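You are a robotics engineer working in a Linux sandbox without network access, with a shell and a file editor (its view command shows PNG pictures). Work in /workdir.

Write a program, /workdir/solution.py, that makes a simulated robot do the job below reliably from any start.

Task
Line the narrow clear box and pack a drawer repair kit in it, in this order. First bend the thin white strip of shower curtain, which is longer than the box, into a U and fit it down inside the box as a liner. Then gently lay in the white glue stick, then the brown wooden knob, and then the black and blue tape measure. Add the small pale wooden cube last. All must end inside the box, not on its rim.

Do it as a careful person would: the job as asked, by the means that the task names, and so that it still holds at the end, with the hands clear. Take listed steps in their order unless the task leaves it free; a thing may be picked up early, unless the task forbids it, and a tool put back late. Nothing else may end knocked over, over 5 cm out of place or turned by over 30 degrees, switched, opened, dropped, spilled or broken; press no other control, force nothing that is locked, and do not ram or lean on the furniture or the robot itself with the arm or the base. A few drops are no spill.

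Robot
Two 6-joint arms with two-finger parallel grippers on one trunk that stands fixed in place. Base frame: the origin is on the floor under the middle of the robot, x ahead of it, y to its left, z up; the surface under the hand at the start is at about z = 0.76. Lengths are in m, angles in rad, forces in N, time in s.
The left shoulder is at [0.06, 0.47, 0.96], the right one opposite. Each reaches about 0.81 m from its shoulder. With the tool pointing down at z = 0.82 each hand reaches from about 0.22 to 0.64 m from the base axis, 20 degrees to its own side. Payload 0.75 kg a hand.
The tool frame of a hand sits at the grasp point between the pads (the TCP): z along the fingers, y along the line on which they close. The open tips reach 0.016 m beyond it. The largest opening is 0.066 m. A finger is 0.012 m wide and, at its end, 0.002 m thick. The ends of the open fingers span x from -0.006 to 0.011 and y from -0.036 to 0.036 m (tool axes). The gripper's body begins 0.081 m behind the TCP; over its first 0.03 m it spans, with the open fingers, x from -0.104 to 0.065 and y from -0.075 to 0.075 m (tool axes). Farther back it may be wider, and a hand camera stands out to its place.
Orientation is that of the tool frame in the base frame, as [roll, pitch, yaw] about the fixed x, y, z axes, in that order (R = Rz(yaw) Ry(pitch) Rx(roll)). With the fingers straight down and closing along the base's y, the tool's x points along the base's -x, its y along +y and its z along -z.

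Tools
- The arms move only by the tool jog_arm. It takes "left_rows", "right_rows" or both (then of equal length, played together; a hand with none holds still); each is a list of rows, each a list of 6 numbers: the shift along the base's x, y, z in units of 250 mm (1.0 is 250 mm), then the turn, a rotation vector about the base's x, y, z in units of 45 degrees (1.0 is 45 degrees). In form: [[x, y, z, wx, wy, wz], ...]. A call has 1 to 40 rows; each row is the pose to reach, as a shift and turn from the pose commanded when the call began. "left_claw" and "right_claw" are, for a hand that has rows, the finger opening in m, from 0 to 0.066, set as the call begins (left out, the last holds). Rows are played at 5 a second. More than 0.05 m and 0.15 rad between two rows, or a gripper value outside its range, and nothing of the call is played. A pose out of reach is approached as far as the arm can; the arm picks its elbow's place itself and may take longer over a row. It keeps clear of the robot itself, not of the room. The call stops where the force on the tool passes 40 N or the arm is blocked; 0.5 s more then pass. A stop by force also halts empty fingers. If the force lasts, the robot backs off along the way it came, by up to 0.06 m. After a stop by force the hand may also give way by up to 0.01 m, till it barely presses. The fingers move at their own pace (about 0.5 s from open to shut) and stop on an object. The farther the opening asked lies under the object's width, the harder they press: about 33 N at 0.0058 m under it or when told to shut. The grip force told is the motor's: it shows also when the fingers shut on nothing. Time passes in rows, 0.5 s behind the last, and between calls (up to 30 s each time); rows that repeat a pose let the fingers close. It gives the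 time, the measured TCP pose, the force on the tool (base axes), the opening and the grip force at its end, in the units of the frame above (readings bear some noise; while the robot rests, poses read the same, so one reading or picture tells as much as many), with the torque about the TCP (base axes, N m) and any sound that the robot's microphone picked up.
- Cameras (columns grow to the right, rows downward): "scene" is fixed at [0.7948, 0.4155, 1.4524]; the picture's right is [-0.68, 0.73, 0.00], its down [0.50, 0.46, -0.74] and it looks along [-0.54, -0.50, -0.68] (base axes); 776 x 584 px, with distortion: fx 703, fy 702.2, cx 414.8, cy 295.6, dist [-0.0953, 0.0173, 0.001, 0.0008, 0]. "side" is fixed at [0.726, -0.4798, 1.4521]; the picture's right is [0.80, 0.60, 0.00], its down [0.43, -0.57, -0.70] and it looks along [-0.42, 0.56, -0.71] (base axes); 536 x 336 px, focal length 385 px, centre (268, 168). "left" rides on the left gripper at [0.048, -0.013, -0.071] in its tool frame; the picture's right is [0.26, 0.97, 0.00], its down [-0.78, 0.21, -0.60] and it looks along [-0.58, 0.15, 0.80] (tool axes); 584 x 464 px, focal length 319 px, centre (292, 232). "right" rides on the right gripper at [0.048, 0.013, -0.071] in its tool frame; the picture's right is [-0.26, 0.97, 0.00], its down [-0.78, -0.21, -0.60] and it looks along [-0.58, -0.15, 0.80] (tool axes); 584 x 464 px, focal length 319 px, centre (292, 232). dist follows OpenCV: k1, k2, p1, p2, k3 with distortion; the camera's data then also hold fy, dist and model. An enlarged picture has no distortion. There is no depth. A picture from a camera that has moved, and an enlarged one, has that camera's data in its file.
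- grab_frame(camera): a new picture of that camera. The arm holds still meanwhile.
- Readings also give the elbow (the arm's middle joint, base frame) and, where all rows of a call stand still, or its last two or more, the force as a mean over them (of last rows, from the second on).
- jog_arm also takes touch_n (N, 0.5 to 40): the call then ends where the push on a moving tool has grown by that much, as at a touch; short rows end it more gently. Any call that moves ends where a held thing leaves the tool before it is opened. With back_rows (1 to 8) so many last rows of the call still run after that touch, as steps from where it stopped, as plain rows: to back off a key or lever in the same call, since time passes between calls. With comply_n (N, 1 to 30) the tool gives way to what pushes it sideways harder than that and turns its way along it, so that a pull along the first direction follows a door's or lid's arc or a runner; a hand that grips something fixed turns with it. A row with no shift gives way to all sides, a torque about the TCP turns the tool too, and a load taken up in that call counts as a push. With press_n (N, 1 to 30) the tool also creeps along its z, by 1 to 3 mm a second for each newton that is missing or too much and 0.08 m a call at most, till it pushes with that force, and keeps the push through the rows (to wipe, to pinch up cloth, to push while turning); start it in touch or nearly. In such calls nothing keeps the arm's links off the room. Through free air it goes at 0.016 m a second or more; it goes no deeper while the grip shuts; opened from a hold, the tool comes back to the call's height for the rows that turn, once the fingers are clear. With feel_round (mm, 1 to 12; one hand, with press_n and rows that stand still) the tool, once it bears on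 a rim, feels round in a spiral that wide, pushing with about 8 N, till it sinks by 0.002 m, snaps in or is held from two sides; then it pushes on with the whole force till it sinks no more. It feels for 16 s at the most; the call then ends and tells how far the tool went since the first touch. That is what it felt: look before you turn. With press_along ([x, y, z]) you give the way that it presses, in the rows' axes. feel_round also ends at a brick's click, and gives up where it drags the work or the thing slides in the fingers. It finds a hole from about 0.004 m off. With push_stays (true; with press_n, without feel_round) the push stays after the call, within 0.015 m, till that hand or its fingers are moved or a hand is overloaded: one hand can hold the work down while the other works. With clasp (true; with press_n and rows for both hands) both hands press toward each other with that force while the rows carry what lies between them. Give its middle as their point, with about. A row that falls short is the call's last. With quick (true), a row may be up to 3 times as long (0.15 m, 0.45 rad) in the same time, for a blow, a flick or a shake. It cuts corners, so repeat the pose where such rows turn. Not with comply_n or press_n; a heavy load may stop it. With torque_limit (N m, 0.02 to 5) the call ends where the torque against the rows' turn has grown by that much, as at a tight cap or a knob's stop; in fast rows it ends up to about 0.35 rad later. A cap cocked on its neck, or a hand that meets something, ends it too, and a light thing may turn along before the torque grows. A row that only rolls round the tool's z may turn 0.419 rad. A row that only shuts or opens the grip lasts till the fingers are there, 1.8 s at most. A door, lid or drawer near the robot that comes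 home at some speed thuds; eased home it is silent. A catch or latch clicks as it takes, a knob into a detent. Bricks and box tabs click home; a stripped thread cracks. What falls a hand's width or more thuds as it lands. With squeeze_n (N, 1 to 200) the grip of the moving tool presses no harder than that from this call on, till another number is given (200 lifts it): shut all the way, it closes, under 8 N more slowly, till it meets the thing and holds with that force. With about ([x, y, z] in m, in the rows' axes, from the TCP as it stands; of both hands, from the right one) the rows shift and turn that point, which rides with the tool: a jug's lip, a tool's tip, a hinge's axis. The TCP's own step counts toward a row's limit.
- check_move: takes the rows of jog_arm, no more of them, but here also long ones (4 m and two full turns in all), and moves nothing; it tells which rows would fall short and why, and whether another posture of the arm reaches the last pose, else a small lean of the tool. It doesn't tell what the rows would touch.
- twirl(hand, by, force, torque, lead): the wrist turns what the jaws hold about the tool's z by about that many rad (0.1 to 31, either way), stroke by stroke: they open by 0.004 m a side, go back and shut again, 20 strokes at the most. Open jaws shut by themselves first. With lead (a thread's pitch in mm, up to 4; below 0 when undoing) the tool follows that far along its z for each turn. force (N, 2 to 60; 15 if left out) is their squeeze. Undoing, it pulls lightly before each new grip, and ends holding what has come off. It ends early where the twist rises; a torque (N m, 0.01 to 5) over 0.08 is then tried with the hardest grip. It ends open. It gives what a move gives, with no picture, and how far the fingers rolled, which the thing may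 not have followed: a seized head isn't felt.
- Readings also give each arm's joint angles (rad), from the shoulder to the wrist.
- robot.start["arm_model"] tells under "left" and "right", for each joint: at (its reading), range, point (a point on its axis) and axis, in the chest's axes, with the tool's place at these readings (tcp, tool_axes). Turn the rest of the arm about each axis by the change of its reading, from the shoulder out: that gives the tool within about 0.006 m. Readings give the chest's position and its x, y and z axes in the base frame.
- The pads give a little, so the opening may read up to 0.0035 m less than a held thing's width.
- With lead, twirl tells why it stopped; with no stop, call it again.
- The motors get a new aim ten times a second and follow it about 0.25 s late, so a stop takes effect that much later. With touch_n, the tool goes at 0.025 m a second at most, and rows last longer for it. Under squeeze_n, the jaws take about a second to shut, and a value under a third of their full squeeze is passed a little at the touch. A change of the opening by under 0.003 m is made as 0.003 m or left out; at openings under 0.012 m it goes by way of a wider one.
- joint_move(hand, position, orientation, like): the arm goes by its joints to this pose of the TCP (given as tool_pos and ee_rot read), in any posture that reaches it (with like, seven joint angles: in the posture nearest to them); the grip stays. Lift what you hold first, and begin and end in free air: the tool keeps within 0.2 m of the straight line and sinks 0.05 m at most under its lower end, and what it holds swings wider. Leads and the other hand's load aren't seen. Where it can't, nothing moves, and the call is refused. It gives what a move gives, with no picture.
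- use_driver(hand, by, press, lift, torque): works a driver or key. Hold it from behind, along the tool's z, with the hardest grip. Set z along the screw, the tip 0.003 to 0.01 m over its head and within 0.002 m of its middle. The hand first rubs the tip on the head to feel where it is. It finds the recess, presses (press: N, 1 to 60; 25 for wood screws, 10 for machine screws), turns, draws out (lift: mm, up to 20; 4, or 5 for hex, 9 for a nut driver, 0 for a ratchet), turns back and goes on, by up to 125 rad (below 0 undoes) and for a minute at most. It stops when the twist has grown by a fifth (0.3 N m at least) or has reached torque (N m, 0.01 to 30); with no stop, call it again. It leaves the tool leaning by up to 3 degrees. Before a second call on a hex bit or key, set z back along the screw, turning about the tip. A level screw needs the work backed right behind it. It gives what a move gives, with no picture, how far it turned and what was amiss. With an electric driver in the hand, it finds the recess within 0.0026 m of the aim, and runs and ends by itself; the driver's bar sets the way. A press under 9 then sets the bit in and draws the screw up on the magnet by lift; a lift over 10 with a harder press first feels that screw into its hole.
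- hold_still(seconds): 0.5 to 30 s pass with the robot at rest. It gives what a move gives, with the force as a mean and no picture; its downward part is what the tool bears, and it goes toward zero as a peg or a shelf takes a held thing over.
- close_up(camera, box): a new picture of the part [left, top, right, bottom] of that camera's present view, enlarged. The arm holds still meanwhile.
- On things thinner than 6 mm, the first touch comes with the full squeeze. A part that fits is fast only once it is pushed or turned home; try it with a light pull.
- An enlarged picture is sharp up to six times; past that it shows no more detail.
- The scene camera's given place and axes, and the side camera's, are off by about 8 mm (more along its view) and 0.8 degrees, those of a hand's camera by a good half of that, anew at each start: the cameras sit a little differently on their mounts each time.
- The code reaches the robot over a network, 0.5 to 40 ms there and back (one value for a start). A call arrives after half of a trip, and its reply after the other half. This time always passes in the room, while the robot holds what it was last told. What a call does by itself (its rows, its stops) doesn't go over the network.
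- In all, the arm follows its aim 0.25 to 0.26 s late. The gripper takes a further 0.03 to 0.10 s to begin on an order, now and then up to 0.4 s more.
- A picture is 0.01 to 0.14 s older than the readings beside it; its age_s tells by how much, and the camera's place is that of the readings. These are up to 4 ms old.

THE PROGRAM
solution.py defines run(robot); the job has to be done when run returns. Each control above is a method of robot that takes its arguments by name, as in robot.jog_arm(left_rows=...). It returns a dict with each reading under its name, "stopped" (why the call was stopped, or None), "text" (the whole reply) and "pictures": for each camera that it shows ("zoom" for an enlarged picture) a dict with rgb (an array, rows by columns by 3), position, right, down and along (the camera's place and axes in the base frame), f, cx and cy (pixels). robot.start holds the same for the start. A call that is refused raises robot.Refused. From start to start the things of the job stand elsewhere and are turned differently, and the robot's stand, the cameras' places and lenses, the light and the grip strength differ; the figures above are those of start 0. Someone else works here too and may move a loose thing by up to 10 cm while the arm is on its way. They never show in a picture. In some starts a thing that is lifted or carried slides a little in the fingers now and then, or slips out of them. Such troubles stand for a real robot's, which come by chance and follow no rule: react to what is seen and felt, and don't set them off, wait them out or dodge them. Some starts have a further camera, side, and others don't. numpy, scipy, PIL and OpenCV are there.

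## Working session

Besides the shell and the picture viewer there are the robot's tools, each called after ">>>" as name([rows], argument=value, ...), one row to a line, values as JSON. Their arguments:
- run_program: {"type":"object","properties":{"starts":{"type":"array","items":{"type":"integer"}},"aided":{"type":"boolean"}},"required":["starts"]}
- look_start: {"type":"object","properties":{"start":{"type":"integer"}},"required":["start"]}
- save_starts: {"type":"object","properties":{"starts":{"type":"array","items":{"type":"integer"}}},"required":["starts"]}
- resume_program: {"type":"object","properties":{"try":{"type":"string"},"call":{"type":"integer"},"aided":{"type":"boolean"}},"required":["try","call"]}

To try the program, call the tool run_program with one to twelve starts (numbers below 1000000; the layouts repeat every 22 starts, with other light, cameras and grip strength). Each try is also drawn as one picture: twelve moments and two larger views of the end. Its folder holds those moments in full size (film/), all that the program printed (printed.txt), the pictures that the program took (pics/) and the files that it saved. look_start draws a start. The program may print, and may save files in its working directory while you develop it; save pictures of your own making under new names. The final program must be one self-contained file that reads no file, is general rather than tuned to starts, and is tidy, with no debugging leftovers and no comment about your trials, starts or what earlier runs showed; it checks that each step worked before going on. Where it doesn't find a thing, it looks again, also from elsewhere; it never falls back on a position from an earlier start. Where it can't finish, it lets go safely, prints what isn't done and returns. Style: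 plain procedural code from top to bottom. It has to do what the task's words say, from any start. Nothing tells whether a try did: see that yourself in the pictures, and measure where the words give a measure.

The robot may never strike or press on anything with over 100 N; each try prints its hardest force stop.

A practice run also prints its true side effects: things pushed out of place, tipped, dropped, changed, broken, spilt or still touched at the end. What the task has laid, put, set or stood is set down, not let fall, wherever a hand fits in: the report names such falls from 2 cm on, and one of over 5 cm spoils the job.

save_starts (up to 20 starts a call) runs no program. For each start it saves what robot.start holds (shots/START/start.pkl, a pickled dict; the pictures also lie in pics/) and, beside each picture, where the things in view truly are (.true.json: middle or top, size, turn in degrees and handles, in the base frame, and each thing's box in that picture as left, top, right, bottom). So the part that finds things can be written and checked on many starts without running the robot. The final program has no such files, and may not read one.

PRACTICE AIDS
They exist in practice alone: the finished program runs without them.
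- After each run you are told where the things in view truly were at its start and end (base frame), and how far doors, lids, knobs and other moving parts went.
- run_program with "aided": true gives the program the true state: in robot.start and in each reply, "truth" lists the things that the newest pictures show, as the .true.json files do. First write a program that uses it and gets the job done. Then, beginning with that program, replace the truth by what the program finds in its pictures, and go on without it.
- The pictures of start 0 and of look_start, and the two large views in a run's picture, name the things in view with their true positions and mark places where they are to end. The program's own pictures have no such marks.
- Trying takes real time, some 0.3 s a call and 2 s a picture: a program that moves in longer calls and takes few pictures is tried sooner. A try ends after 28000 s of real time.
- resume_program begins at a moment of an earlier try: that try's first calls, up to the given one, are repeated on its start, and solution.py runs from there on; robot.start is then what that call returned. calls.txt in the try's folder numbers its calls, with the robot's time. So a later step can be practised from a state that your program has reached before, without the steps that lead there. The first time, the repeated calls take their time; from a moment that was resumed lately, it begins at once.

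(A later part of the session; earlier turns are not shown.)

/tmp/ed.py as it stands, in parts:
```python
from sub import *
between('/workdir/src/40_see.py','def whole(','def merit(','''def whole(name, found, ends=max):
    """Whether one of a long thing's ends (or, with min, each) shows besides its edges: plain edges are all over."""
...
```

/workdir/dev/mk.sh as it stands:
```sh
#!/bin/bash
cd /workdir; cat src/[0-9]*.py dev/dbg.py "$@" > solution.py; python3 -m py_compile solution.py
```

```bash
cd /workdir/dev && sed -i "s#'/workdir/src#'src#" /tmp/ed.py && PYTHONPATH=. python3 /tmp/ed.py; grep -n -A3 "^def whole" ../src/40_see.py; cat t14.py; for t in t20 t21 t23 t24 t25 t26 t27; do echo "--- $t"; head -12 $t.py | cut -c1-200; done; ./mk.sh
```

```text
219:def whole(name, found, ends=max):
220-    """Whether one of a long thing's ends (or, with min, each) shows besides its edges: plain edges are all over."""
221-    return name not in (*STRIPS, "stick") or min(*found["sides"][1::2], ends(found["sides"][::2])) > 0.25
222-
from vv import *
from multiprocessing import Pool
def groups(d):
    G=[]
    for l in open(d+'/log.txt'):
        w=l.split()
        if not w: continue
        if w[0] in('SEARCH','INSPECT') and '->' not in l: G.append([])
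        elif w[0]=='look' and G and G[-1] is not None: G[-1].append(int(w[1]))
        elif w[0] in('TAKE','PUT','PACK','PINCH_STRIP','PLAN_LINER') and G and G[-1] is not None: G.append(None)
    return [g[:4] for g in G if g and len(g)>1]
def one(d):
    out=[]
    for g in groups(d):
        V=[getv(d,k) for k in g]; T=next((v['truth']['glue stick'] for v in V if v['truth'] and 'glue stick' in v['truth']),None)
        if T is None or V[0]['cur'] not in('stick','strip'): continue
        c=np.array(T['centre']); where='board' if c[2]>0.772 else 'box' if c[2]>0.768 else 'table'
        F=[fit('stick',V,p,R) for lv in (0,BOARD) for p,R in candidates('stick',V,(0.2,-0.56),(0.6,0.46),state['table']+lv,np.eye(3))]
        for f in F:
            if f['clear']>0.4 and f['seen']>0.6:
                ok=np.linalg.norm(f['p'][:2]-c[:2])<0.025
                out.append('%s %s %s %s clear %.2f seen %.1f sides %s at %s'%('TRUE ' if ok else 'false',where,d[-11:],g[0],f['clear'],f['seen'],f['sides'].round(2),f['p'].round(3)))
    return out
if __name__=='__main__':
    for o in sorted(sum(Pool(8).map(one,sorted(sum((glob.glob('/workdir/runs/'+a) for a in sys.argv[1:]),[]))),[])): print(o)
--- t20
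import glob,re,sys,numpy as np,collections
S=collections.defaultdict(list)
for f in sorted(sum([glob.glob('/workdir/runs/%s/log.txt'%a) for a in sys.argv[1:]],[])):
    L=open(f).read().split('\n'); name=None
    for i,l in enumerate(L):
        if l.startswith('PACK '): name=l.split()[1]
        if l.startswith('LOWER'):
            rows=[]
            for m in L[i+1:]:
                if not m.startswith('  move'): break
                g=re.findall(r'\[([^\]]*)\]',m); rows.append((float(g[0].split()[2]),float(g[1].split()[2])))
            firsts=[r for k,r in enumerate(rows) if k==0 or abs(r[0]-rows[k-1][0])>0.003 and r[0]<rows[k-1][0]]
--- t21
from lib import *
import re
st=load('/workdir/runs/041_start214/state.pkl'); state.update(st)
for k in (44,45):
    v=load('/workdir/runs/041_start214/v%03d.pkl'%k); print(v['hand'],v['q'])
--- t23
from t2 import *
d='/workdir/runs/'+sys.argv[1]
views=setup(d)
print(state['table'],len(views),[round(float((v['rgb'].min(axis=2)>247).mean()),2) for v in views])
mont([views[k]['rgb'][...,::-1] for k in (0,3,5,7,9,11,12,15,17)],'/tmp/m.png',3,480)
--- t24
from t2 import *
import os
def pts(d):
    c='/tmp/pts_'+os.path.basename(d)+'.pkl'
    if os.path.exists(c): return load(c)
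    views=setup(d); F={}
    for h in HANDS: F[h]=find_fingertips([v for v in views if v['hand']==h])[0]
    feats=[find_features(v,F[v['hand']]) for v in views]; m=match_features(views,feats,0.01)
    C,R=np.array([v['C'] for v in views]),np.array([v['R'] for v in views]); a,b=m[:,:2].T.astype(int)
    p,miss=meet(C[a],np.einsum("nij,nj->ni",R[a],m[:,2:5]),C[b],np.einsum("nij,nj->ni",R[b],m[:,5:8]))
    g=np.abs(miss)*views[0]['f']<0.7; p=p[g]; a=a[g]
    col=np.array([sample_at(cv2.blur(views[i]['colour'],(9,9)),project(views[i],q)[None,None])[0,0] for i,q in zip(a,p)])
--- t25
from t2 import *
d='/workdir/runs/033_start65'
views=setup(d); state['things']={}; state['packed']=[]; state['table']=0.7632
for n in ('box','strip'):
    for p,R in candidates(n,views,(0.2,-0.56),(0.6,0.46),state['table'],np.eye(3)):
        f=fit(n,views,p,R); print(n,f['p'].round(3),round(np.degrees(np.arctan2(f['R'][1,0],f['R'][0,0]))),round(f['clear'],2),round(f['seen'],2),f['sides'].round(2))
f=fit('strip',views,np.array([0.369,-0.195,0.7632]),turn(0.07*UP)); print(f)
for k,v in enumerate(views):
    f=fit('strip',[v],np.array([0.369,-0.195,0.7632]),turn(0.07*UP),0.004); print(k,round(f['clear'],2),round(f['seen'],2),end=' | ')
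--- t26
from t24 import *
for d in sorted(sum([glob.glob('/workdir/runs/'+a) for a in sys.argv[1:]],[])):
    p,col,a,t=pts(d); lv=np.arange(0.74,0.78,0.0002); o=''
    for q in (p,p[p[:,0]<0.6]):
        c=np.exp(-0.5*((q[:,2]-lv[:,None])/0.001)**2).sum(axis=1)
        pk=[i for i in range(1,len(lv)-1) if c[i]>=c[i-1] and c[i]>c[i+1] and c[i]>0.4*c.max()]
        o+=' | '+' '.join('%.4f:%d'%(lv[i],c[i]) for i in pk)
    z=[]
    if os.path.exists(d+'/state_strip.pkl'):
        views=setup(d); th=load(d+'/state_strip.pkl')['things']
        z=[fit(n,views,th[n]['p'],th[n]['R'],0.006,np.eye(6)[[0,1,2]])['p'][2]-t for n in ('box','knob','tape','cube','strip','stick')]
    print(d[-9:],o,(np.array(z)*1e3).round(1),flush=True)
--- t27
from t2 import *
views=setup('/workdir/runs/040_start72')
for x,y in ((0.4,0),(0.37,-0.2),(0.38,-0.12),(0.38,-0.35),(0.46,0.08),(0.3,0.0),(0.5,-0.2)):
    for hand in HANDS:
        o=[]
        for yaw in SIDE[hand]*np.array([0.5,1.2,1.9,2.6]):
            t=np.array([x,y,0]); o.append(next((k for k,(p,R) in enumerate((viewpoint(t,yaw,0.2,0.55),viewpoint(t,yaw,0.2,0.85,0.5))) if p[0]>0.22 and strain(hand,p,R)<8),'-'))
        print((x,y),hand,o,end='   ')
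    print()
```

>>> run_program(starts=[98,73,109,110,111,112,113,114,115,116,117,118], aided=true)

```text
start 98: the program ran to its end; ended at 516 s after 389 calls; force stops 0; side effects: none; picture: runs/043_start98/film.png
truly, at the start (base frame, m): shower curtain scrap middle [0.37, -0.2, 0.761], its own corners [[0.264, -0.178, 0.76], [0.268, -0.238, 0.76], [0.476, -0.222, 0.76], [0.472, -0.162, 0.76]], 100% lying open; ring box top [0.415, -0.02, 0.764], turned -76.0 degrees; glue stick middle [0.28, 0.0, 0.774], turned 0.0 degrees; old wooden knob middle [0.333, 0.202, 0.773], turned -175.0 degrees; tape measure middle [0.332, 0.273, 0.793], turned 48.0 degrees; wooden block middle [0.274, -0.264, 0.772], turned 139.0 degrees; ring box middle [0.415, -0.02, 0.79], turned -76.0 degrees; trial board middle [0.28, 0.0, 0.764], turned -90.0 degrees; clear gem middle [0.528, 0.063, 0.767], turned -137.0 degrees; clear gem middle [0.536, 0.088, 0.767], turned 154.0 degrees; gem cluster middle [0.524, -0.178, 0.763], turned -15.0 degrees; black gem middle [0.532, 0.205, 0.767], turned 67.0 degrees; white dish middle [0.555, 0.075, 0.773], turned -90.0 degrees; orange gem middle [0.53, 0.242, 0.767], turned 91.0 degrees; clear gem middle [0.549, 0.047, 0.767], turned -8.0 degrees; clear gem middle [0.557, 0.071, 0.767], turned -133.0 degrees
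truly, at the end (base frame, m): shower curtain scrap middle [0.415, -0.024, 0.777], its own corners [[0.409, -0.093, 0.817], [0.455, -0.078, 0.811], [0.431, 0.045, 0.805], [0.376, 0.039, 0.809]], 69% lying open; ring box top [0.415, -0.02, 0.764], turned -76.0 degrees; glue stick middle [0.432, -0.015, 0.77], turned 18.0 degrees; old wooden knob middle [0.421, -0.058, 0.778], turned -123.0 degrees; tape measure middle [0.395, 0.206, 0.776], turned 3.0 degrees; wooden block middle [0.274, -0.264, 0.772], turned 139.0 degrees; ring box middle [0.415, -0.02, 0.79], turned -76.0 degrees; orange gem middle [0.53, 0.242, 0.767], turned 91.0 degrees; black gem middle [0.532, 0.205, 0.767], turned 67.0 degrees; green dish middle [0.555, 0.375, 0.773], turned -90.0 degrees; black gem middle [0.552, 0.231, 0.767], turned -136.0 degrees; blue dish middle [0.555, 0.225, 0.773], turned -90.0 degrees; blue gem middle [0.563, 0.252, 0.767], turned -90.0 degrees; orange gem middle [0.559, 0.209, 0.767], turned -83.0 degrees; black gem middle [0.579, 0.223, 0.767], turned 165.0 degrees; trial board middle [0.279, 0.0, 0.764], turned -90.0 degrees

start 73: the program ran to its end; ended at 327 s after 277 calls; force stops 0; side effects: none; picture: runs/043_start73/film.png
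truly, at the start (base frame, m): shower curtain scrap middle [0.37, -0.2, 0.761], its own corners [[0.264, -0.178, 0.76], [0.268, -0.238, 0.76], [0.476, -0.222, 0.76], [0.472, -0.162, 0.76]], 100% lying open; ring box top [0.4, 0.0, 0.764], turned -90.0 degrees; glue stick middle [0.28, 0.0, 0.774], turned 0.0 degrees; old wooden knob middle [0.365, 0.235, 0.773], turned 61.0 degrees; tape measure middle [0.361, 0.147, 0.793], turned -176.0 degrees; wooden block middle [0.38, -0.338, 0.772], turned -83.0 degrees; ring box middle [0.4, 0.0, 0.79], turned -90.0 degrees; trial board middle [0.28, 0.0, 0.764], turned -90.0 degrees; clear gem middle [0.528, 0.063, 0.767], turned -137.0 degrees; clear gem middle [0.536, 0.088, 0.767], turned 154.0 degrees; black gem middle [0.532, 0.205, 0.767], turned 67.0 degrees; orange gem middle [0.53, 0.242, 0.767], turned 91.0 degrees; white dish middle [0.555, 0.075, 0.773], turned -90.0 degrees; clear gem middle [0.557, 0.071, 0.767], turned -133.0 degrees; clear gem middle [0.549, 0.047, 0.767], turned -8.0 degrees; clear gem middle [0.564, 0.093, 0.767], turned -67.0 degrees
truly, at the end (base frame, m): shower curtain scrap middle [0.398, -0.013, 0.777], its own corners [[0.385, -0.077, 0.829], [0.418, -0.068, 0.787], [0.423, 0.059, 0.788], [0.374, 0.065, 0.788]], 69% lying open; ring box top [0.398, 0.001, 0.764], turned -89.0 degrees; glue stick middle [0.417, 0.003, 0.77], turned 2.0 degrees; old wooden knob middle [0.395, -0.04, 0.778], turned 97.0 degrees; tape measure middle [0.393, 0.021, 0.798], turned 90.0 degrees; wooden block middle [0.394, -0.043, 0.803], turned 2.0 degrees; ring box middle [0.398, 0.001, 0.79], turned -89.0 degrees; orange gem middle [0.53, 0.242, 0.767], turned 91.0 degrees; black gem middle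 [0.532, 0.205, 0.767], turned 67.0 degrees; gem cluster middle [0.537, -0.337, 0.763], turned 40.0 degrees; gem cluster middle [0.524, -0.178, 0.763], turned -15.0 degrees; black gem middle [0.552, 0.231, 0.767], turned -136.0 degrees; blue dish middle [0.555, 0.225, 0.773], turned -90.0 degrees; blue gem middle [0.563, 0.252, 0.767], turned -90.0 degrees; orange gem middle [0.559, 0.209, 0.767], turned -83.0 degrees; green dish middle [0.555, 0.375, 0.773], turned -90.0 degrees

start 109: the program ran to its end; ended at 338 s after 288 calls; force stops 0; side effects: none; picture: runs/043_start109/film.png
truly, at the start (base frame, m): shower curtain scrap middle [0.37, -0.2, 0.761], its own corners [[0.264, -0.178, 0.76], [0.268, -0.238, 0.76], [0.476, -0.222, 0.76], [0.472, -0.162, 0.76]], 100% lying open; ring box top [0.424, -0.019, 0.764], turned 97.0 degrees; glue stick middle [0.28, 0.0, 0.774], turned 0.0 degrees; old wooden knob middle [0.459, 0.112, 0.773], turned -105.0 degrees; tape measure middle [0.445, 0.201, 0.793], turned -79.0 degrees; wooden block middle [0.444, -0.358, 0.772], turned 120.0 degrees; ring box middle [0.424, -0.019, 0.79], turned 97.0 degrees; trial board middle [0.28, 0.0, 0.764], turned -90.0 degrees; clear gem middle [0.528, 0.063, 0.767], turned -137.0 degrees; clear gem middle [0.536, 0.088, 0.767], turned 154.0 degrees; black gem middle [0.532, 0.205, 0.767], turned 67.0 degrees; white dish middle [0.555, 0.075, 0.773], turned -90.0 degrees; clear gem middle [0.549, 0.047, 0.767], turned -8.0 degrees; clear gem middle [0.557, 0.071, 0.767], turned -133.0 degrees; orange gem middle [0.53, 0.242, 0.767], turned 91.0 degrees; clear gem middle [0.564, 0.093, 0.767], turned -67.0 degrees
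truly, at the end (base frame, m): shower curtain scrap middle [0.424, -0.023, 0.776], its own corners [[0.413, -0.093, 0.816], [0.46, -0.079, 0.811], [0.445, 0.046, 0.805], [0.39, 0.042, 0.807]], 69% lying open; ring box top [0.424, -0.019, 0.764], turned 97.0 degrees; glue stick middle [0.445, -0.014, 0.77], turned 8.0 degrees; old wooden knob middle [0.426, -0.059, 0.778], turned -68.0 degrees; tape measure middle [0.421, -0.001, 0.798], turned -82.0 degrees; wooden block middle [0.423, -0.055, 0.803], turned -174.0 degrees; ring box middle [0.424, -0.019, 0.79], turned 97.0 degrees; orange gem middle [0.53, 0.242, 0.767], turned 91.0 degrees; black gem middle [0.532, 0.205, 0.767], turned 67.0 degrees; black gem middle [0.552, 0.231, 0.767], turned -136.0 degrees; blue dish middle [0.555, 0.225, 0.773], turned -90.0 degrees; gem cluster middle [0.537, -0.337, 0.763], turned 40.0 degrees; blue gem middle [0.563, 0.252, 0.767], turned -90.0 degrees; orange gem middle [0.559, 0.209, 0.767], turned -83.0 degrees; gem cluster middle [0.524, -0.178, 0.763], turned -15.0 degrees; black gem middle [0.579, 0.223, 0.767], turned 165.0 degrees

start 110: the program ran to its end; ended at 334 s after 281 calls; force stops 0; side effects: none; picture: runs/043_start110/film.png
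truly, at the start (base frame, m): shower curtain scrap middle [0.37, -0.2, 0.761], its own corners [[0.264, -0.178, 0.76], [0.268, -0.238, 0.76], [0.476, -0.222, 0.76], [0.472, -0.162, 0.76]], 100% lying open; ring box top [0.4, 0.0, 0.764], turned -90.0 degrees; glue stick middle [0.28, 0.0, 0.774], turned 0.0 degrees; old wooden knob middle [0.42, 0.259, 0.773], turned -31.0 degrees; tape measure middle [0.333, 0.239, 0.793], turned -162.0 degrees; wooden block middle [0.459, -0.262, 0.772], turned -40.0 degrees; ring box middle [0.4, 0.0, 0.79], turned -90.0 degrees; trial board middle [0.28, 0.0, 0.764], turned -90.0 degrees; gem cluster middle [0.524, -0.178, 0.763], turned -15.0 degrees; gem cluster middle [0.552, -0.116, 0.763], turned -70.0 degrees; black gem middle [0.532, 0.205, 0.767], turned 67.0 degrees; orange gem middle [0.53, 0.242, 0.767], turned 91.0 degrees; clear gem middle [0.536, 0.088, 0.767], turned 154.0 degrees; clear gem middle [0.528, 0.063, 0.767], turned -137.0 degrees; clear gem middle [0.549, 0.047, 0.767], turned -8.0 degrees; blue dish middle [0.555, 0.225, 0.773], turned -90.0 degrees
truly, at the end (base frame, m): shower curtain scrap middle [0.4, -0.001, 0.775], its own corners [[0.379, -0.07, 0.808], [0.426, -0.066, 0.811], [0.424, 0.068, 0.807], [0.369, 0.06, 0.808]], 69% lying open; ring box top [0.4, 0.0, 0.764], turned -90.0 degrees; glue stick middle [0.383, -0.002, 0.77], turned 178.0 degrees; old wooden knob middle [0.405, -0.04, 0.778], turned -15.0 degrees; tape measure middle [0.406, 0.02, 0.798], turned 89.0 degrees; wooden block middle [0.407, -0.041, 0.803], turned 0.0 degrees; ring box middle [0.4, 0.0, 0.79], turned -90.0 degrees; orange gem middle [0.53, 0.242, 0.767], turned 91.0 degrees; gem cluster middle [0.537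, -0.337, 0.763], turned 40.0 degrees; gem cluster middle [0.524, -0.178, 0.763], turned -15.0 degrees; black gem middle [0.532, 0.205, 0.767], turned 67.0 degrees; black gem middle [0.552, 0.231, 0.767], turned -136.0 degrees; blue dish middle [0.555, 0.225, 0.773], turned -90.0 degrees; blue gem middle [0.563, 0.252, 0.767], turned -90.0 degrees; orange gem middle [0.559, 0.209, 0.767], turned -83.0 degrees; green dish middle [0.555, 0.375, 0.773], turned -90.0 degrees

start 111: the program ran to its end; ended at 385 s after 327 calls; force stops 0; side effects: none; picture: runs/043_start111/film.png
truly, at the start (base frame, m): shower curtain scrap middle [0.37, -0.2, 0.761], its own corners [[0.264, -0.178, 0.76], [0.268, -0.238, 0.76], [0.476, -0.222, 0.76], [0.472, -0.162, 0.76]], 100% lying open; ring box top [0.4, 0.0, 0.764], turned -90.0 degrees; glue stick middle [0.28, 0.0, 0.774], turned 0.0 degrees; old wooden knob middle [0.28, 0.208, 0.773], turned 29.0 degrees; tape measure middle [0.42, 0.253, 0.793], turned -13.0 degrees; wooden block middle [0.287, -0.392, 0.772], turned 116.0 degrees; ring box middle [0.4, 0.0, 0.79], turned -90.0 degrees; black gem middle [0.532, 0.205, 0.767], turned 67.0 degrees; orange gem middle [0.53, 0.242, 0.767], turned 91.0 degrees; blue dish middle [0.555, 0.225, 0.773], turned -90.0 degrees; black gem middle [0.552, 0.231, 0.767], turned -136.0 degrees; clear gem middle [0.536, 0.088, 0.767], turned 155.0 degrees; orange gem middle [0.559, 0.209, 0.767], turned -83.0 degrees; clear gem middle [0.528, 0.063, 0.767], turned -137.0 degrees; blue gem middle [0.563, 0.252, 0.767], turned -90.0 degrees; trial board middle [0.28, 0.0, 0.764], turned -90.0 degrees
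truly, at the end (base frame, m): shower curtain scrap middle [0.401, -0.006, 0.775], its own corners [[0.381, -0.073, 0.816], [0.428, -0.062, 0.804], [0.43, 0.061, 0.805], [0.375, 0.065, 0.801]], 70% lying open; ring box top [0.4, 0.0, 0.764], turned -90.0 degrees; glue stick middle [0.38, 0.001, 0.77], turned 1.0 degrees; old wooden knob middle [0.406, -0.041, 0.778], turned 61.0 degrees; tape measure middle [0.403, 0.015, 0.798], turned -89.0 degrees; wooden block middle [0.406, -0.04, 0.803], turned 180.0 degrees; ring box middle [0.4, 0.0, 0.79], turned -90.0 degrees; orange gem middle [0.53, 0.242, 0.767], turned 91.0 degrees; black gem middle [0.532, 0.205, 0.767], turned 67.0 degrees; black gem middle [0.552, 0.231, 0.767], turned -136.0 degrees; blue dish middle [0.555, 0.225, 0.773], turned -90.0 degrees; blue gem middle [0.563, 0.252, 0.767], turned -90.0 degrees; orange gem middle [0.559, 0.209, 0.767], turned -83.0 degrees; gem cluster middle [0.537, -0.337, 0.763], turned 40.0 degrees; gem cluster middle [0.524, -0.178, 0.763], turned -15.0 degrees; black gem middle [0.579, 0.223, 0.767], turned 165.0 degrees
truly, parts that move: glue gun trigger slides from 0 (shut) to 14 (open) mm: -0 at the start, -0 to -0 on the way, -0 at the end

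start 112: the program ran to its end; ended at 343 s after 293 calls; force stops 0; side effects: none; picture: runs/043_start112/film.png
truly, at the start (base frame, m): shower curtain scrap middle [0.37, -0.2, 0.761], its own corners [[0.264, -0.178, 0.76], [0.268, -0.238, 0.76], [0.476, -0.222, 0.76], [0.472, -0.162, 0.76]], 100% lying open; ring box top [0.407, 0.002, 0.764], turned -97.0 degrees; glue stick middle [0.28, 0.0, 0.774], turned 0.0 degrees; old wooden knob middle [0.307, 0.18, 0.773], turned 177.0 degrees; tape measure middle [0.407, 0.311, 0.793], turned 20.0 degrees; wooden block middle [0.342, -0.266, 0.772], turned 161.0 degrees; ring box middle [0.407, 0.002, 0.79], turned -97.0 degrees; black gem middle [0.532, 0.205, 0.767], turned 67.0 degrees; trial board middle [0.28, 0.0, 0.764], turned -90.0 degrees; orange gem middle [0.53, 0.242, 0.767], turned 91.0 degrees; blue dish middle [0.555, 0.225, 0.773], turned -90.0 degrees; black gem middle [0.552, 0.231, 0.767], turned -136.0 degrees; orange gem middle [0.559, 0.209, 0.767], turned -83.0 degrees; clear gem middle [0.536, 0.088, 0.767], turned 155.0 degrees; blue gem middle [0.563, 0.252, 0.767], turned -90.0 degrees; clear gem middle [0.528, 0.063, 0.767], turned -137.0 degrees
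truly, at the end (base frame, m): shower curtain scrap middle [0.405, -0.001, 0.771], its own corners [[0.38, -0.045, 0.778], [0.407, -0.039, 0.791], [0.441, 0.062, 0.8], [0.387, 0.067, 0.804]], 69% lying open; ring box top [0.407, 0.002, 0.764], turned -97.0 degrees; glue stick middle [0.427, 0.001, 0.77], turned -5.0 degrees; old wooden knob middle [0.397, -0.037, 0.778], turned -130.0 degrees; tape measure middle [0.408, 0.026, 0.798], turned -95.0 degrees; wooden block middle [0.398, -0.035, 0.804], turned 87.0 degrees; ring box middle [0.407, 0.002, 0.79], turned -97.0 degrees; gem cluster middle [0.537, -0.337, 0.763], turned 40.0 degrees; gem cluster middle [0.524, -0.178, 0.763], turned -15.0 degrees; orange gem middle [0.53, 0.242, 0.767], turned 91.0 degrees; black gem middle [0.532, 0.205, 0.767], turned 67.0 degrees; black gem middle [0.552, 0.231, 0.767], turned -136.0 degrees; blue dish middle [0.555, 0.225, 0.773], turned -90.0 degrees; blue gem middle [0.563, 0.252, 0.767], turned -90.0 degrees; orange gem middle [0.559, 0.209, 0.767], turned -83.0 degrees; gem cluster middle [0.562, -0.395, 0.763], turned -82.0 degrees

start 113: the program ran to its end; ended at 340 s after 295 calls; force stops 0; side effects: none; picture: runs/043_start113/film.png
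truly, at the start (base frame, m): shower curtain scrap middle [0.37, -0.2, 0.761], its own corners [[0.264, -0.178, 0.76], [0.268, -0.238, 0.76], [0.476, -0.222, 0.76], [0.472, -0.162, 0.76]], 100% lying open; ring box top [0.404, 0.019, 0.764], turned 97.0 degrees; glue stick middle [0.28, 0.0, 0.774], turned 0.0 degrees; old wooden knob middle [0.393, 0.16, 0.773], turned 146.0 degrees; tape measure middle [0.322, 0.232, 0.793], turned -104.0 degrees; wooden block middle [0.235, -0.369, 0.772], turned 129.0 degrees; ring box middle [0.404, 0.019, 0.79], turned 97.0 degrees; trial board middle [0.28, 0.0, 0.764], turned -90.0 degrees; gem cluster middle [0.524, -0.178, 0.763], turned -15.0 degrees; gem cluster middle [0.552, -0.116, 0.763], turned -70.0 degrees; gem cluster middle [0.537, -0.337, 0.763], turned 40.0 degrees; clear gem middle [0.528, 0.063, 0.767], turned -137.0 degrees; clear gem middle [0.549, 0.047, 0.767], turned -8.0 degrees; clear gem middle [0.536, 0.088, 0.767], turned 155.0 degrees; white dish middle [0.555, 0.075, 0.773], turned -90.0 degrees; clear gem middle [0.557, 0.071, 0.767], turned -133.0 degrees
truly, at the end (base frame, m): shower curtain scrap middle [0.403, 0.016, 0.769], its own corners [[0.387, 0.004, 0.766], [0.427, -0.001, 0.781], [0.422, 0.085, 0.797], [0.369, 0.077, 0.798]], 67% lying open; ring box top [0.404, 0.019, 0.764], turned 97.0 degrees; glue stick middle [0.423, 0.024, 0.77], turned 8.0 degrees; old wooden knob middle [0.405, -0.019, 0.778], turned -166.0 degrees; tape measure middle [0.399, 0.04, 0.798], turned -82.0 degrees; wooden block middle [0.406, -0.019, 0.804], turned -172.0 degrees; ring box middle [0.404, 0.019, 0.79], turned 97.0 degrees; orange gem middle [0.53, 0.242, 0.767], turned 91.0 degrees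; gem cluster middle [0.524, -0.178, 0.763], turned -15.0 degrees; black gem middle [0.532, 0.205, 0.767], turned 67.0 degrees; gem cluster middle [0.537, -0.337, 0.763], turned 40.0 degrees; black gem middle [0.552, 0.231, 0.767], turned -136.0 degrees; blue dish middle [0.555, 0.225, 0.773], turned -90.0 degrees; blue gem middle [0.563, 0.252, 0.767], turned -90.0 degrees; green dish middle [0.555, 0.375, 0.773], turned -90.0 degrees; orange gem middle [0.559, 0.209, 0.767], turned -83.0 degrees

start 114: the program ran to its end; ended at 352 s after 306 calls; force stops 0; side effects: none; picture: runs/043_start114/film.png
truly, at the start (base frame, m): shower curtain scrap middle [0.42, -0.25, 0.761], its own corners [[0.313, -0.228, 0.76], [0.318, -0.288, 0.76], [0.526, -0.272, 0.76], [0.522, -0.212, 0.76]], 100% lying open; ring box top [0.45, -0.05, 0.764], turned -90.0 degrees; glue stick middle [0.33, -0.05, 0.774], turned 0.0 degrees; old wooden knob middle [0.356, 0.239, 0.773], turned 145.0 degrees; tape measure middle [0.447, 0.085, 0.793], turned 90.0 degrees; wooden block middle [0.446, -0.483, 0.772], turned -96.0 degrees; ring box middle [0.45, -0.05, 0.79], turned -90.0 degrees; trial board middle [0.33, -0.05, 0.764], turned -90.0 degrees; clear gem middle [0.578, 0.013, 0.767], turned -137.0 degrees; clear gem middle [0.586, 0.038, 0.767], turned 154.0 degrees; black gem middle [0.582, 0.155, 0.767], turned 67.0 degrees; orange gem middle [0.58, 0.192, 0.767], turned 91.0 degrees; white dish middle [0.605, 0.025, 0.773], turned -90.0 degrees; clear gem middle [0.599, -0.003, 0.767], turned -8.0 degrees; clear gem middle [0.607, 0.021, 0.767], turned -133.0 degrees; clear gem middle [0.614, 0.043, 0.767], turned -67.0 degrees
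truly, at the end (base frame, m): shower curtain scrap middle [0.447, -0.051, 0.775], its own corners [[0.423, -0.107, 0.805], [0.468, -0.113, 0.811], [0.474, 0.014, 0.805], [0.419, 0.015, 0.806]], 66% lying open; ring box top [0.447, -0.049, 0.764], turned -88.0 degrees; glue stick middle [0.467, -0.048, 0.77], turned 0.0 degrees; old wooden knob middle [0.438, -0.082, 0.778], turned -173.0 degrees; tape measure middle [0.444, -0.027, 0.798], turned 87.0 degrees; wooden block middle [0.444, -0.091, 0.803], turned 4.0 degrees; ring box middle [0.447, -0.048, 0.79], turned -88.0 degrees; orange gem middle [0.58, 0.192, 0.767], turned 91.0 degrees; gem cluster middle [0.587, -0.387, 0.763], turned 40.0 degrees; gem cluster middle [0.574, -0.228, 0.763], turned -15.0 degrees; black gem middle [0.582, 0.155, 0.767], turned 67.0 degrees; black gem middle [0.602, 0.181, 0.767], turned -136.0 degrees; blue dish middle [0.605, 0.175, 0.773], turned -90.0 degrees; blue gem middle [0.613, 0.202, 0.767], turned -90.0 degrees; green dish middle [0.605, 0.325, 0.773], turned -90.0 degrees; orange gem middle [0.609, 0.159, 0.767], turned -83.0 degrees

start 115: the program ran to its end; ended at 348 s after 300 calls; force stops 0; side effects: none; picture: runs/043_start115/film.png
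truly, at the start (base frame, m): shower curtain scrap middle [0.37, -0.2, 0.761], its own corners [[0.264, -0.178, 0.76], [0.268, -0.238, 0.76], [0.476, -0.222, 0.76], [0.472, -0.162, 0.76]], 100% lying open; ring box top [0.412, -0.018, 0.764], turned 98.0 degrees; glue stick middle [0.28, 0.0, 0.774], turned 0.0 degrees; old wooden knob middle [0.256, 0.269, 0.773], turned -5.0 degrees; tape measure middle [0.416, 0.145, 0.793], turned 153.0 degrees; wooden block middle [0.296, -0.331, 0.772], turned -88.0 degrees; ring box middle [0.412, -0.018, 0.79], turned 98.0 degrees; trial board middle [0.28, 0.0, 0.764], turned -90.0 degrees; clear gem middle [0.528, 0.063, 0.767], turned -137.0 degrees; clear gem middle [0.536, 0.088, 0.767], turned 155.0 degrees; white dish middle [0.555, 0.075, 0.773], turned -90.0 degrees; clear gem middle [0.549, 0.047, 0.767], turned -8.0 degrees; black gem middle [0.532, 0.205, 0.767], turned 67.0 degrees; clear gem middle [0.557, 0.071, 0.767], turned -133.0 degrees; clear gem middle [0.564, 0.093, 0.767], turned -67.0 degrees; orange gem middle [0.53, 0.242, 0.767], turned 91.0 degrees
truly, at the end (base frame, m): shower curtain scrap middle [0.413, -0.016, 0.775], its own corners [[0.399, -0.089, 0.808], [0.445, -0.081, 0.806], [0.436, 0.044, 0.805], [0.381, 0.048, 0.81]], 70% lying open; ring box top [0.412, -0.018, 0.764], turned 98.0 degrees; glue stick middle [0.435, -0.014, 0.77], turned -172.0 degrees; old wooden knob middle [0.415, -0.054, 0.778], turned 37.0 degrees; tape measure middle [0.408, 0.008, 0.798], turned 99.0 degrees; wooden block middle [0.415, -0.051, 0.803], turned 7.0 degrees; ring box middle [0.412, -0.018, 0.79], turned 98.0 degrees; orange gem middle [0.53, 0.242, 0.767], turned 91.0 degrees; black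 gem middle [0.532, 0.205, 0.767], turned 67.0 degrees; black gem middle [0.552, 0.231, 0.767], turned -136.0 degrees; gem cluster middle [0.537, -0.337, 0.763], turned 40.0 degrees; blue dish middle [0.555, 0.225, 0.773], turned -90.0 degrees; blue gem middle [0.563, 0.252, 0.767], turned -90.0 degrees; orange gem middle [0.559, 0.209, 0.767], turned -83.0 degrees; gem cluster middle [0.524, -0.178, 0.763], turned -15.0 degrees; black gem middle [0.579, 0.223, 0.767], turned 165.0 degrees

start 116: the program ran to its end; ended at 328 s after 280 calls; force stops 0; side effects: none; picture: runs/043_start116/film.png
truly, at the start (base frame, m): shower curtain scrap middle [0.37, -0.2, 0.761], its own corners [[0.264, -0.178, 0.76], [0.268, -0.238, 0.76], [0.476, -0.222, 0.76], [0.472, -0.162, 0.76]], 100% lying open; ring box top [0.4, 0.0, 0.764], turned -90.0 degrees; glue stick middle [0.28, 0.0, 0.774], turned 0.0 degrees; old wooden knob middle [0.268, 0.176, 0.773], turned -113.0 degrees; tape measure middle [0.416, 0.237, 0.793], turned 65.0 degrees; wooden block middle [0.339, -0.269, 0.772], turned 163.0 degrees; ring box middle [0.4, 0.0, 0.79], turned -90.0 degrees; gem cluster middle [0.524, -0.178, 0.763], turned -15.0 degrees; trial board middle [0.28, 0.0, 0.764], turned -90.0 degrees; gem cluster middle [0.537, -0.337, 0.763], turned 40.0 degrees; gem cluster middle [0.552, -0.116, 0.763], turned -70.0 degrees; black gem middle [0.532, 0.205, 0.767], turned 67.0 degrees; clear gem middle [0.536, 0.088, 0.767], turned 155.0 degrees; clear gem middle [0.528, 0.063, 0.767], turned -137.0 degrees; orange gem middle [0.53, 0.242, 0.767], turned 91.0 degrees; white dish middle [0.555, 0.075, 0.773], turned -90.0 degrees
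truly, at the end (base frame, m): shower curtain scrap middle [0.401, -0.008, 0.776], its own corners [[0.379, -0.072, 0.82], [0.421, -0.068, 0.791], [0.427, 0.062, 0.798], [0.374, 0.062, 0.79]], 70% lying open; ring box top [0.4, 0.0, 0.764], turned -90.0 degrees; glue stick middle [0.38, 0.009, 0.77], turned 0.0 degrees; old wooden knob middle [0.406, -0.039, 0.778], turned -78.0 degrees; tape measure middle [0.405, 0.019, 0.798], turned 87.0 degrees; wooden block middle [0.405, -0.034, 0.803], turned 150.0 degrees; ring box middle [0.4, 0.0, 0.79], turned -90.0 degrees; orange gem middle [0.53, 0.242, 0.767], turned 91.0 degrees; black gem middle [0.532, 0.205, 0.767], turned 67.0 degrees; gem cluster middle [0.524, -0.178, 0.763], turned -15.0 degrees; gem cluster middle [0.537, -0.337, 0.763], turned 40.0 degrees; black gem middle [0.552, 0.231, 0.767], turned -136.0 degrees; blue dish middle [0.555, 0.225, 0.773], turned -90.0 degrees; blue gem middle [0.563, 0.252, 0.767], turned -90.0 degrees; orange gem middle [0.559, 0.209, 0.767], turned -83.0 degrees; green dish middle [0.555, 0.375, 0.773], turned -90.0 degrees

start 117: the program ran to its end; ended at 399 s after 336 calls; force stops 0; side effects: none; picture: runs/043_start117/film.png
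truly, at the start (base frame, m): shower curtain scrap middle [0.37, -0.2, 0.761], its own corners [[0.264, -0.178, 0.76], [0.268, -0.238, 0.76], [0.476, -0.222, 0.76], [0.472, -0.162, 0.76]], 100% lying open; ring box top [0.4, 0.0, 0.764], turned -90.0 degrees; glue stick middle [0.28, 0.0, 0.774], turned 0.0 degrees; old wooden knob middle [0.365, 0.235, 0.773], turned 61.0 degrees; tape measure middle [0.361, 0.147, 0.793], turned -176.0 degrees; wooden block middle [0.38, -0.338, 0.772], turned -83.0 degrees; ring box middle [0.4, 0.0, 0.79], turned -90.0 degrees; trial board middle [0.28, 0.0, 0.764], turned -90.0 degrees; gem cluster middle [0.524, -0.178, 0.763], turned -15.0 degrees; black gem middle [0.532, 0.205, 0.767], turned 67.0 degrees; gem cluster middle [0.552, -0.116, 0.763], turned -70.0 degrees; clear gem middle [0.536, 0.088, 0.767], turned 154.0 degrees; orange gem middle [0.53, 0.242, 0.767], turned 91.0 degrees; clear gem middle [0.528, 0.063, 0.767], turned -137.0 degrees; blue dish middle [0.555, 0.225, 0.773], turned -90.0 degrees; black gem middle [0.552, 0.231, 0.767], turned -136.0 degrees
truly, at the end (base frame, m): shower curtain scrap middle [0.4, 0.0, 0.776], its own corners [[0.376, -0.064, 0.8], [0.424, -0.065, 0.811], [0.426, 0.066, 0.81], [0.371, 0.062, 0.814]], 70% lying open; ring box top [0.401, 0.0, 0.764], turned -89.0 degrees; glue stick middle [0.42, -0.003, 0.77], turned 2.0 degrees; old wooden knob middle [0.398, -0.042, 0.778], turned 100.0 degrees; tape measure middle [0.398, 0.02, 0.798], turned 92.0 degrees; wooden block middle [0.396, -0.043, 0.803], turned 2.0 degrees; ring box middle [0.401, 0.0, 0.79], turned -89.0 degrees; orange gem middle [0.53, 0.242, 0.767], turned 91.0 degrees; black gem middle [0.532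, 0.205, 0.767], turned 67.0 degrees; gem cluster middle [0.537, -0.337, 0.763], turned 40.0 degrees; gem cluster middle [0.524, -0.178, 0.763], turned -15.0 degrees; black gem middle [0.552, 0.231, 0.767], turned -136.0 degrees; blue dish middle [0.555, 0.225, 0.773], turned -90.0 degrees; blue gem middle [0.563, 0.252, 0.767], turned -90.0 degrees; orange gem middle [0.559, 0.209, 0.767], turned -83.0 degrees; green dish middle [0.555, 0.375, 0.773], turned -90.0 degrees

start 118: the program ran to its end; ended at 380 s after 320 calls; force stops 0; side effects: none; picture: runs/043_start118/film.png
truly, at the start (base frame, m): shower curtain scrap middle [0.37, -0.2, 0.761], its own corners [[0.264, -0.178, 0.76], [0.268, -0.238, 0.76], [0.476, -0.222, 0.76], [0.472, -0.162, 0.76]], 100% lying open; ring box top [0.408, -0.045, 0.764], turned 100.0 degrees; glue stick middle [0.28, 0.0, 0.774], turned 0.0 degrees; old wooden knob middle [0.315, 0.176, 0.773], turned 58.0 degrees; tape measure middle [0.443, 0.179, 0.793], turned -78.0 degrees; wooden block middle [0.354, -0.292, 0.772], turned 98.0 degrees; ring box middle [0.408, -0.045, 0.79], turned 100.0 degrees; trial board middle [0.28, 0.0, 0.764], turned -90.0 degrees; clear gem middle [0.528, 0.063, 0.767], turned -137.0 degrees; clear gem middle [0.536, 0.088, 0.767], turned 154.0 degrees; clear gem middle [0.549, 0.047, 0.767], turned -8.0 degrees; white dish middle [0.555, 0.075, 0.773], turned -90.0 degrees; clear gem middle [0.557, 0.071, 0.767], turned -133.0 degrees; black gem middle [0.532, 0.205, 0.767], turned 67.0 degrees; clear gem middle [0.564, 0.093, 0.767], turned -67.0 degrees; orange gem middle [0.53, 0.242, 0.767], turned 91.0 degrees
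truly, at the end (base frame, m): shower curtain scrap middle [0.407, -0.05, 0.776], its own corners [[0.4, -0.118, 0.816], [0.443, -0.108, 0.809], [0.423, 0.024, 0.804], [0.369, 0.011, 0.805]], 71% lying open; ring box top [0.409, -0.045, 0.764], turned 100.0 degrees; glue stick middle [0.389, -0.046, 0.77], turned -169.0 degrees; old wooden knob middle [0.421, -0.084, 0.778], turned 86.0 degrees; tape measure middle [0.408, -0.024, 0.798], turned -77.0 degrees; wooden block middle [0.422, -0.089, 0.803], turned -168.0 degrees; ring box middle [0.409, -0.045, 0.79], turned 100.0 degrees; gem cluster middle [0.537, -0.337, 0.763], turned 40.0 degrees; orange gem middle [0.53, 0.242, 0.767], turned 91.0 degrees; black gem middle [0.532, 0.205, 0.767], turned 67.0 degrees; black gem middle [0.552, 0.231, 0.767], turned -136.0 degrees; blue dish middle [0.555, 0.225, 0.773], turned -90.0 degrees; orange gem middle [0.559, 0.209, 0.767], turned -83.0 degrees; blue gem middle [0.563, 0.252, 0.767], turned -90.0 degrees; gem cluster middle [0.524, -0.178, 0.763], turned -15.0 degrees; gem cluster middle [0.562, -0.396, 0.763], turned -82.0 degrees
```

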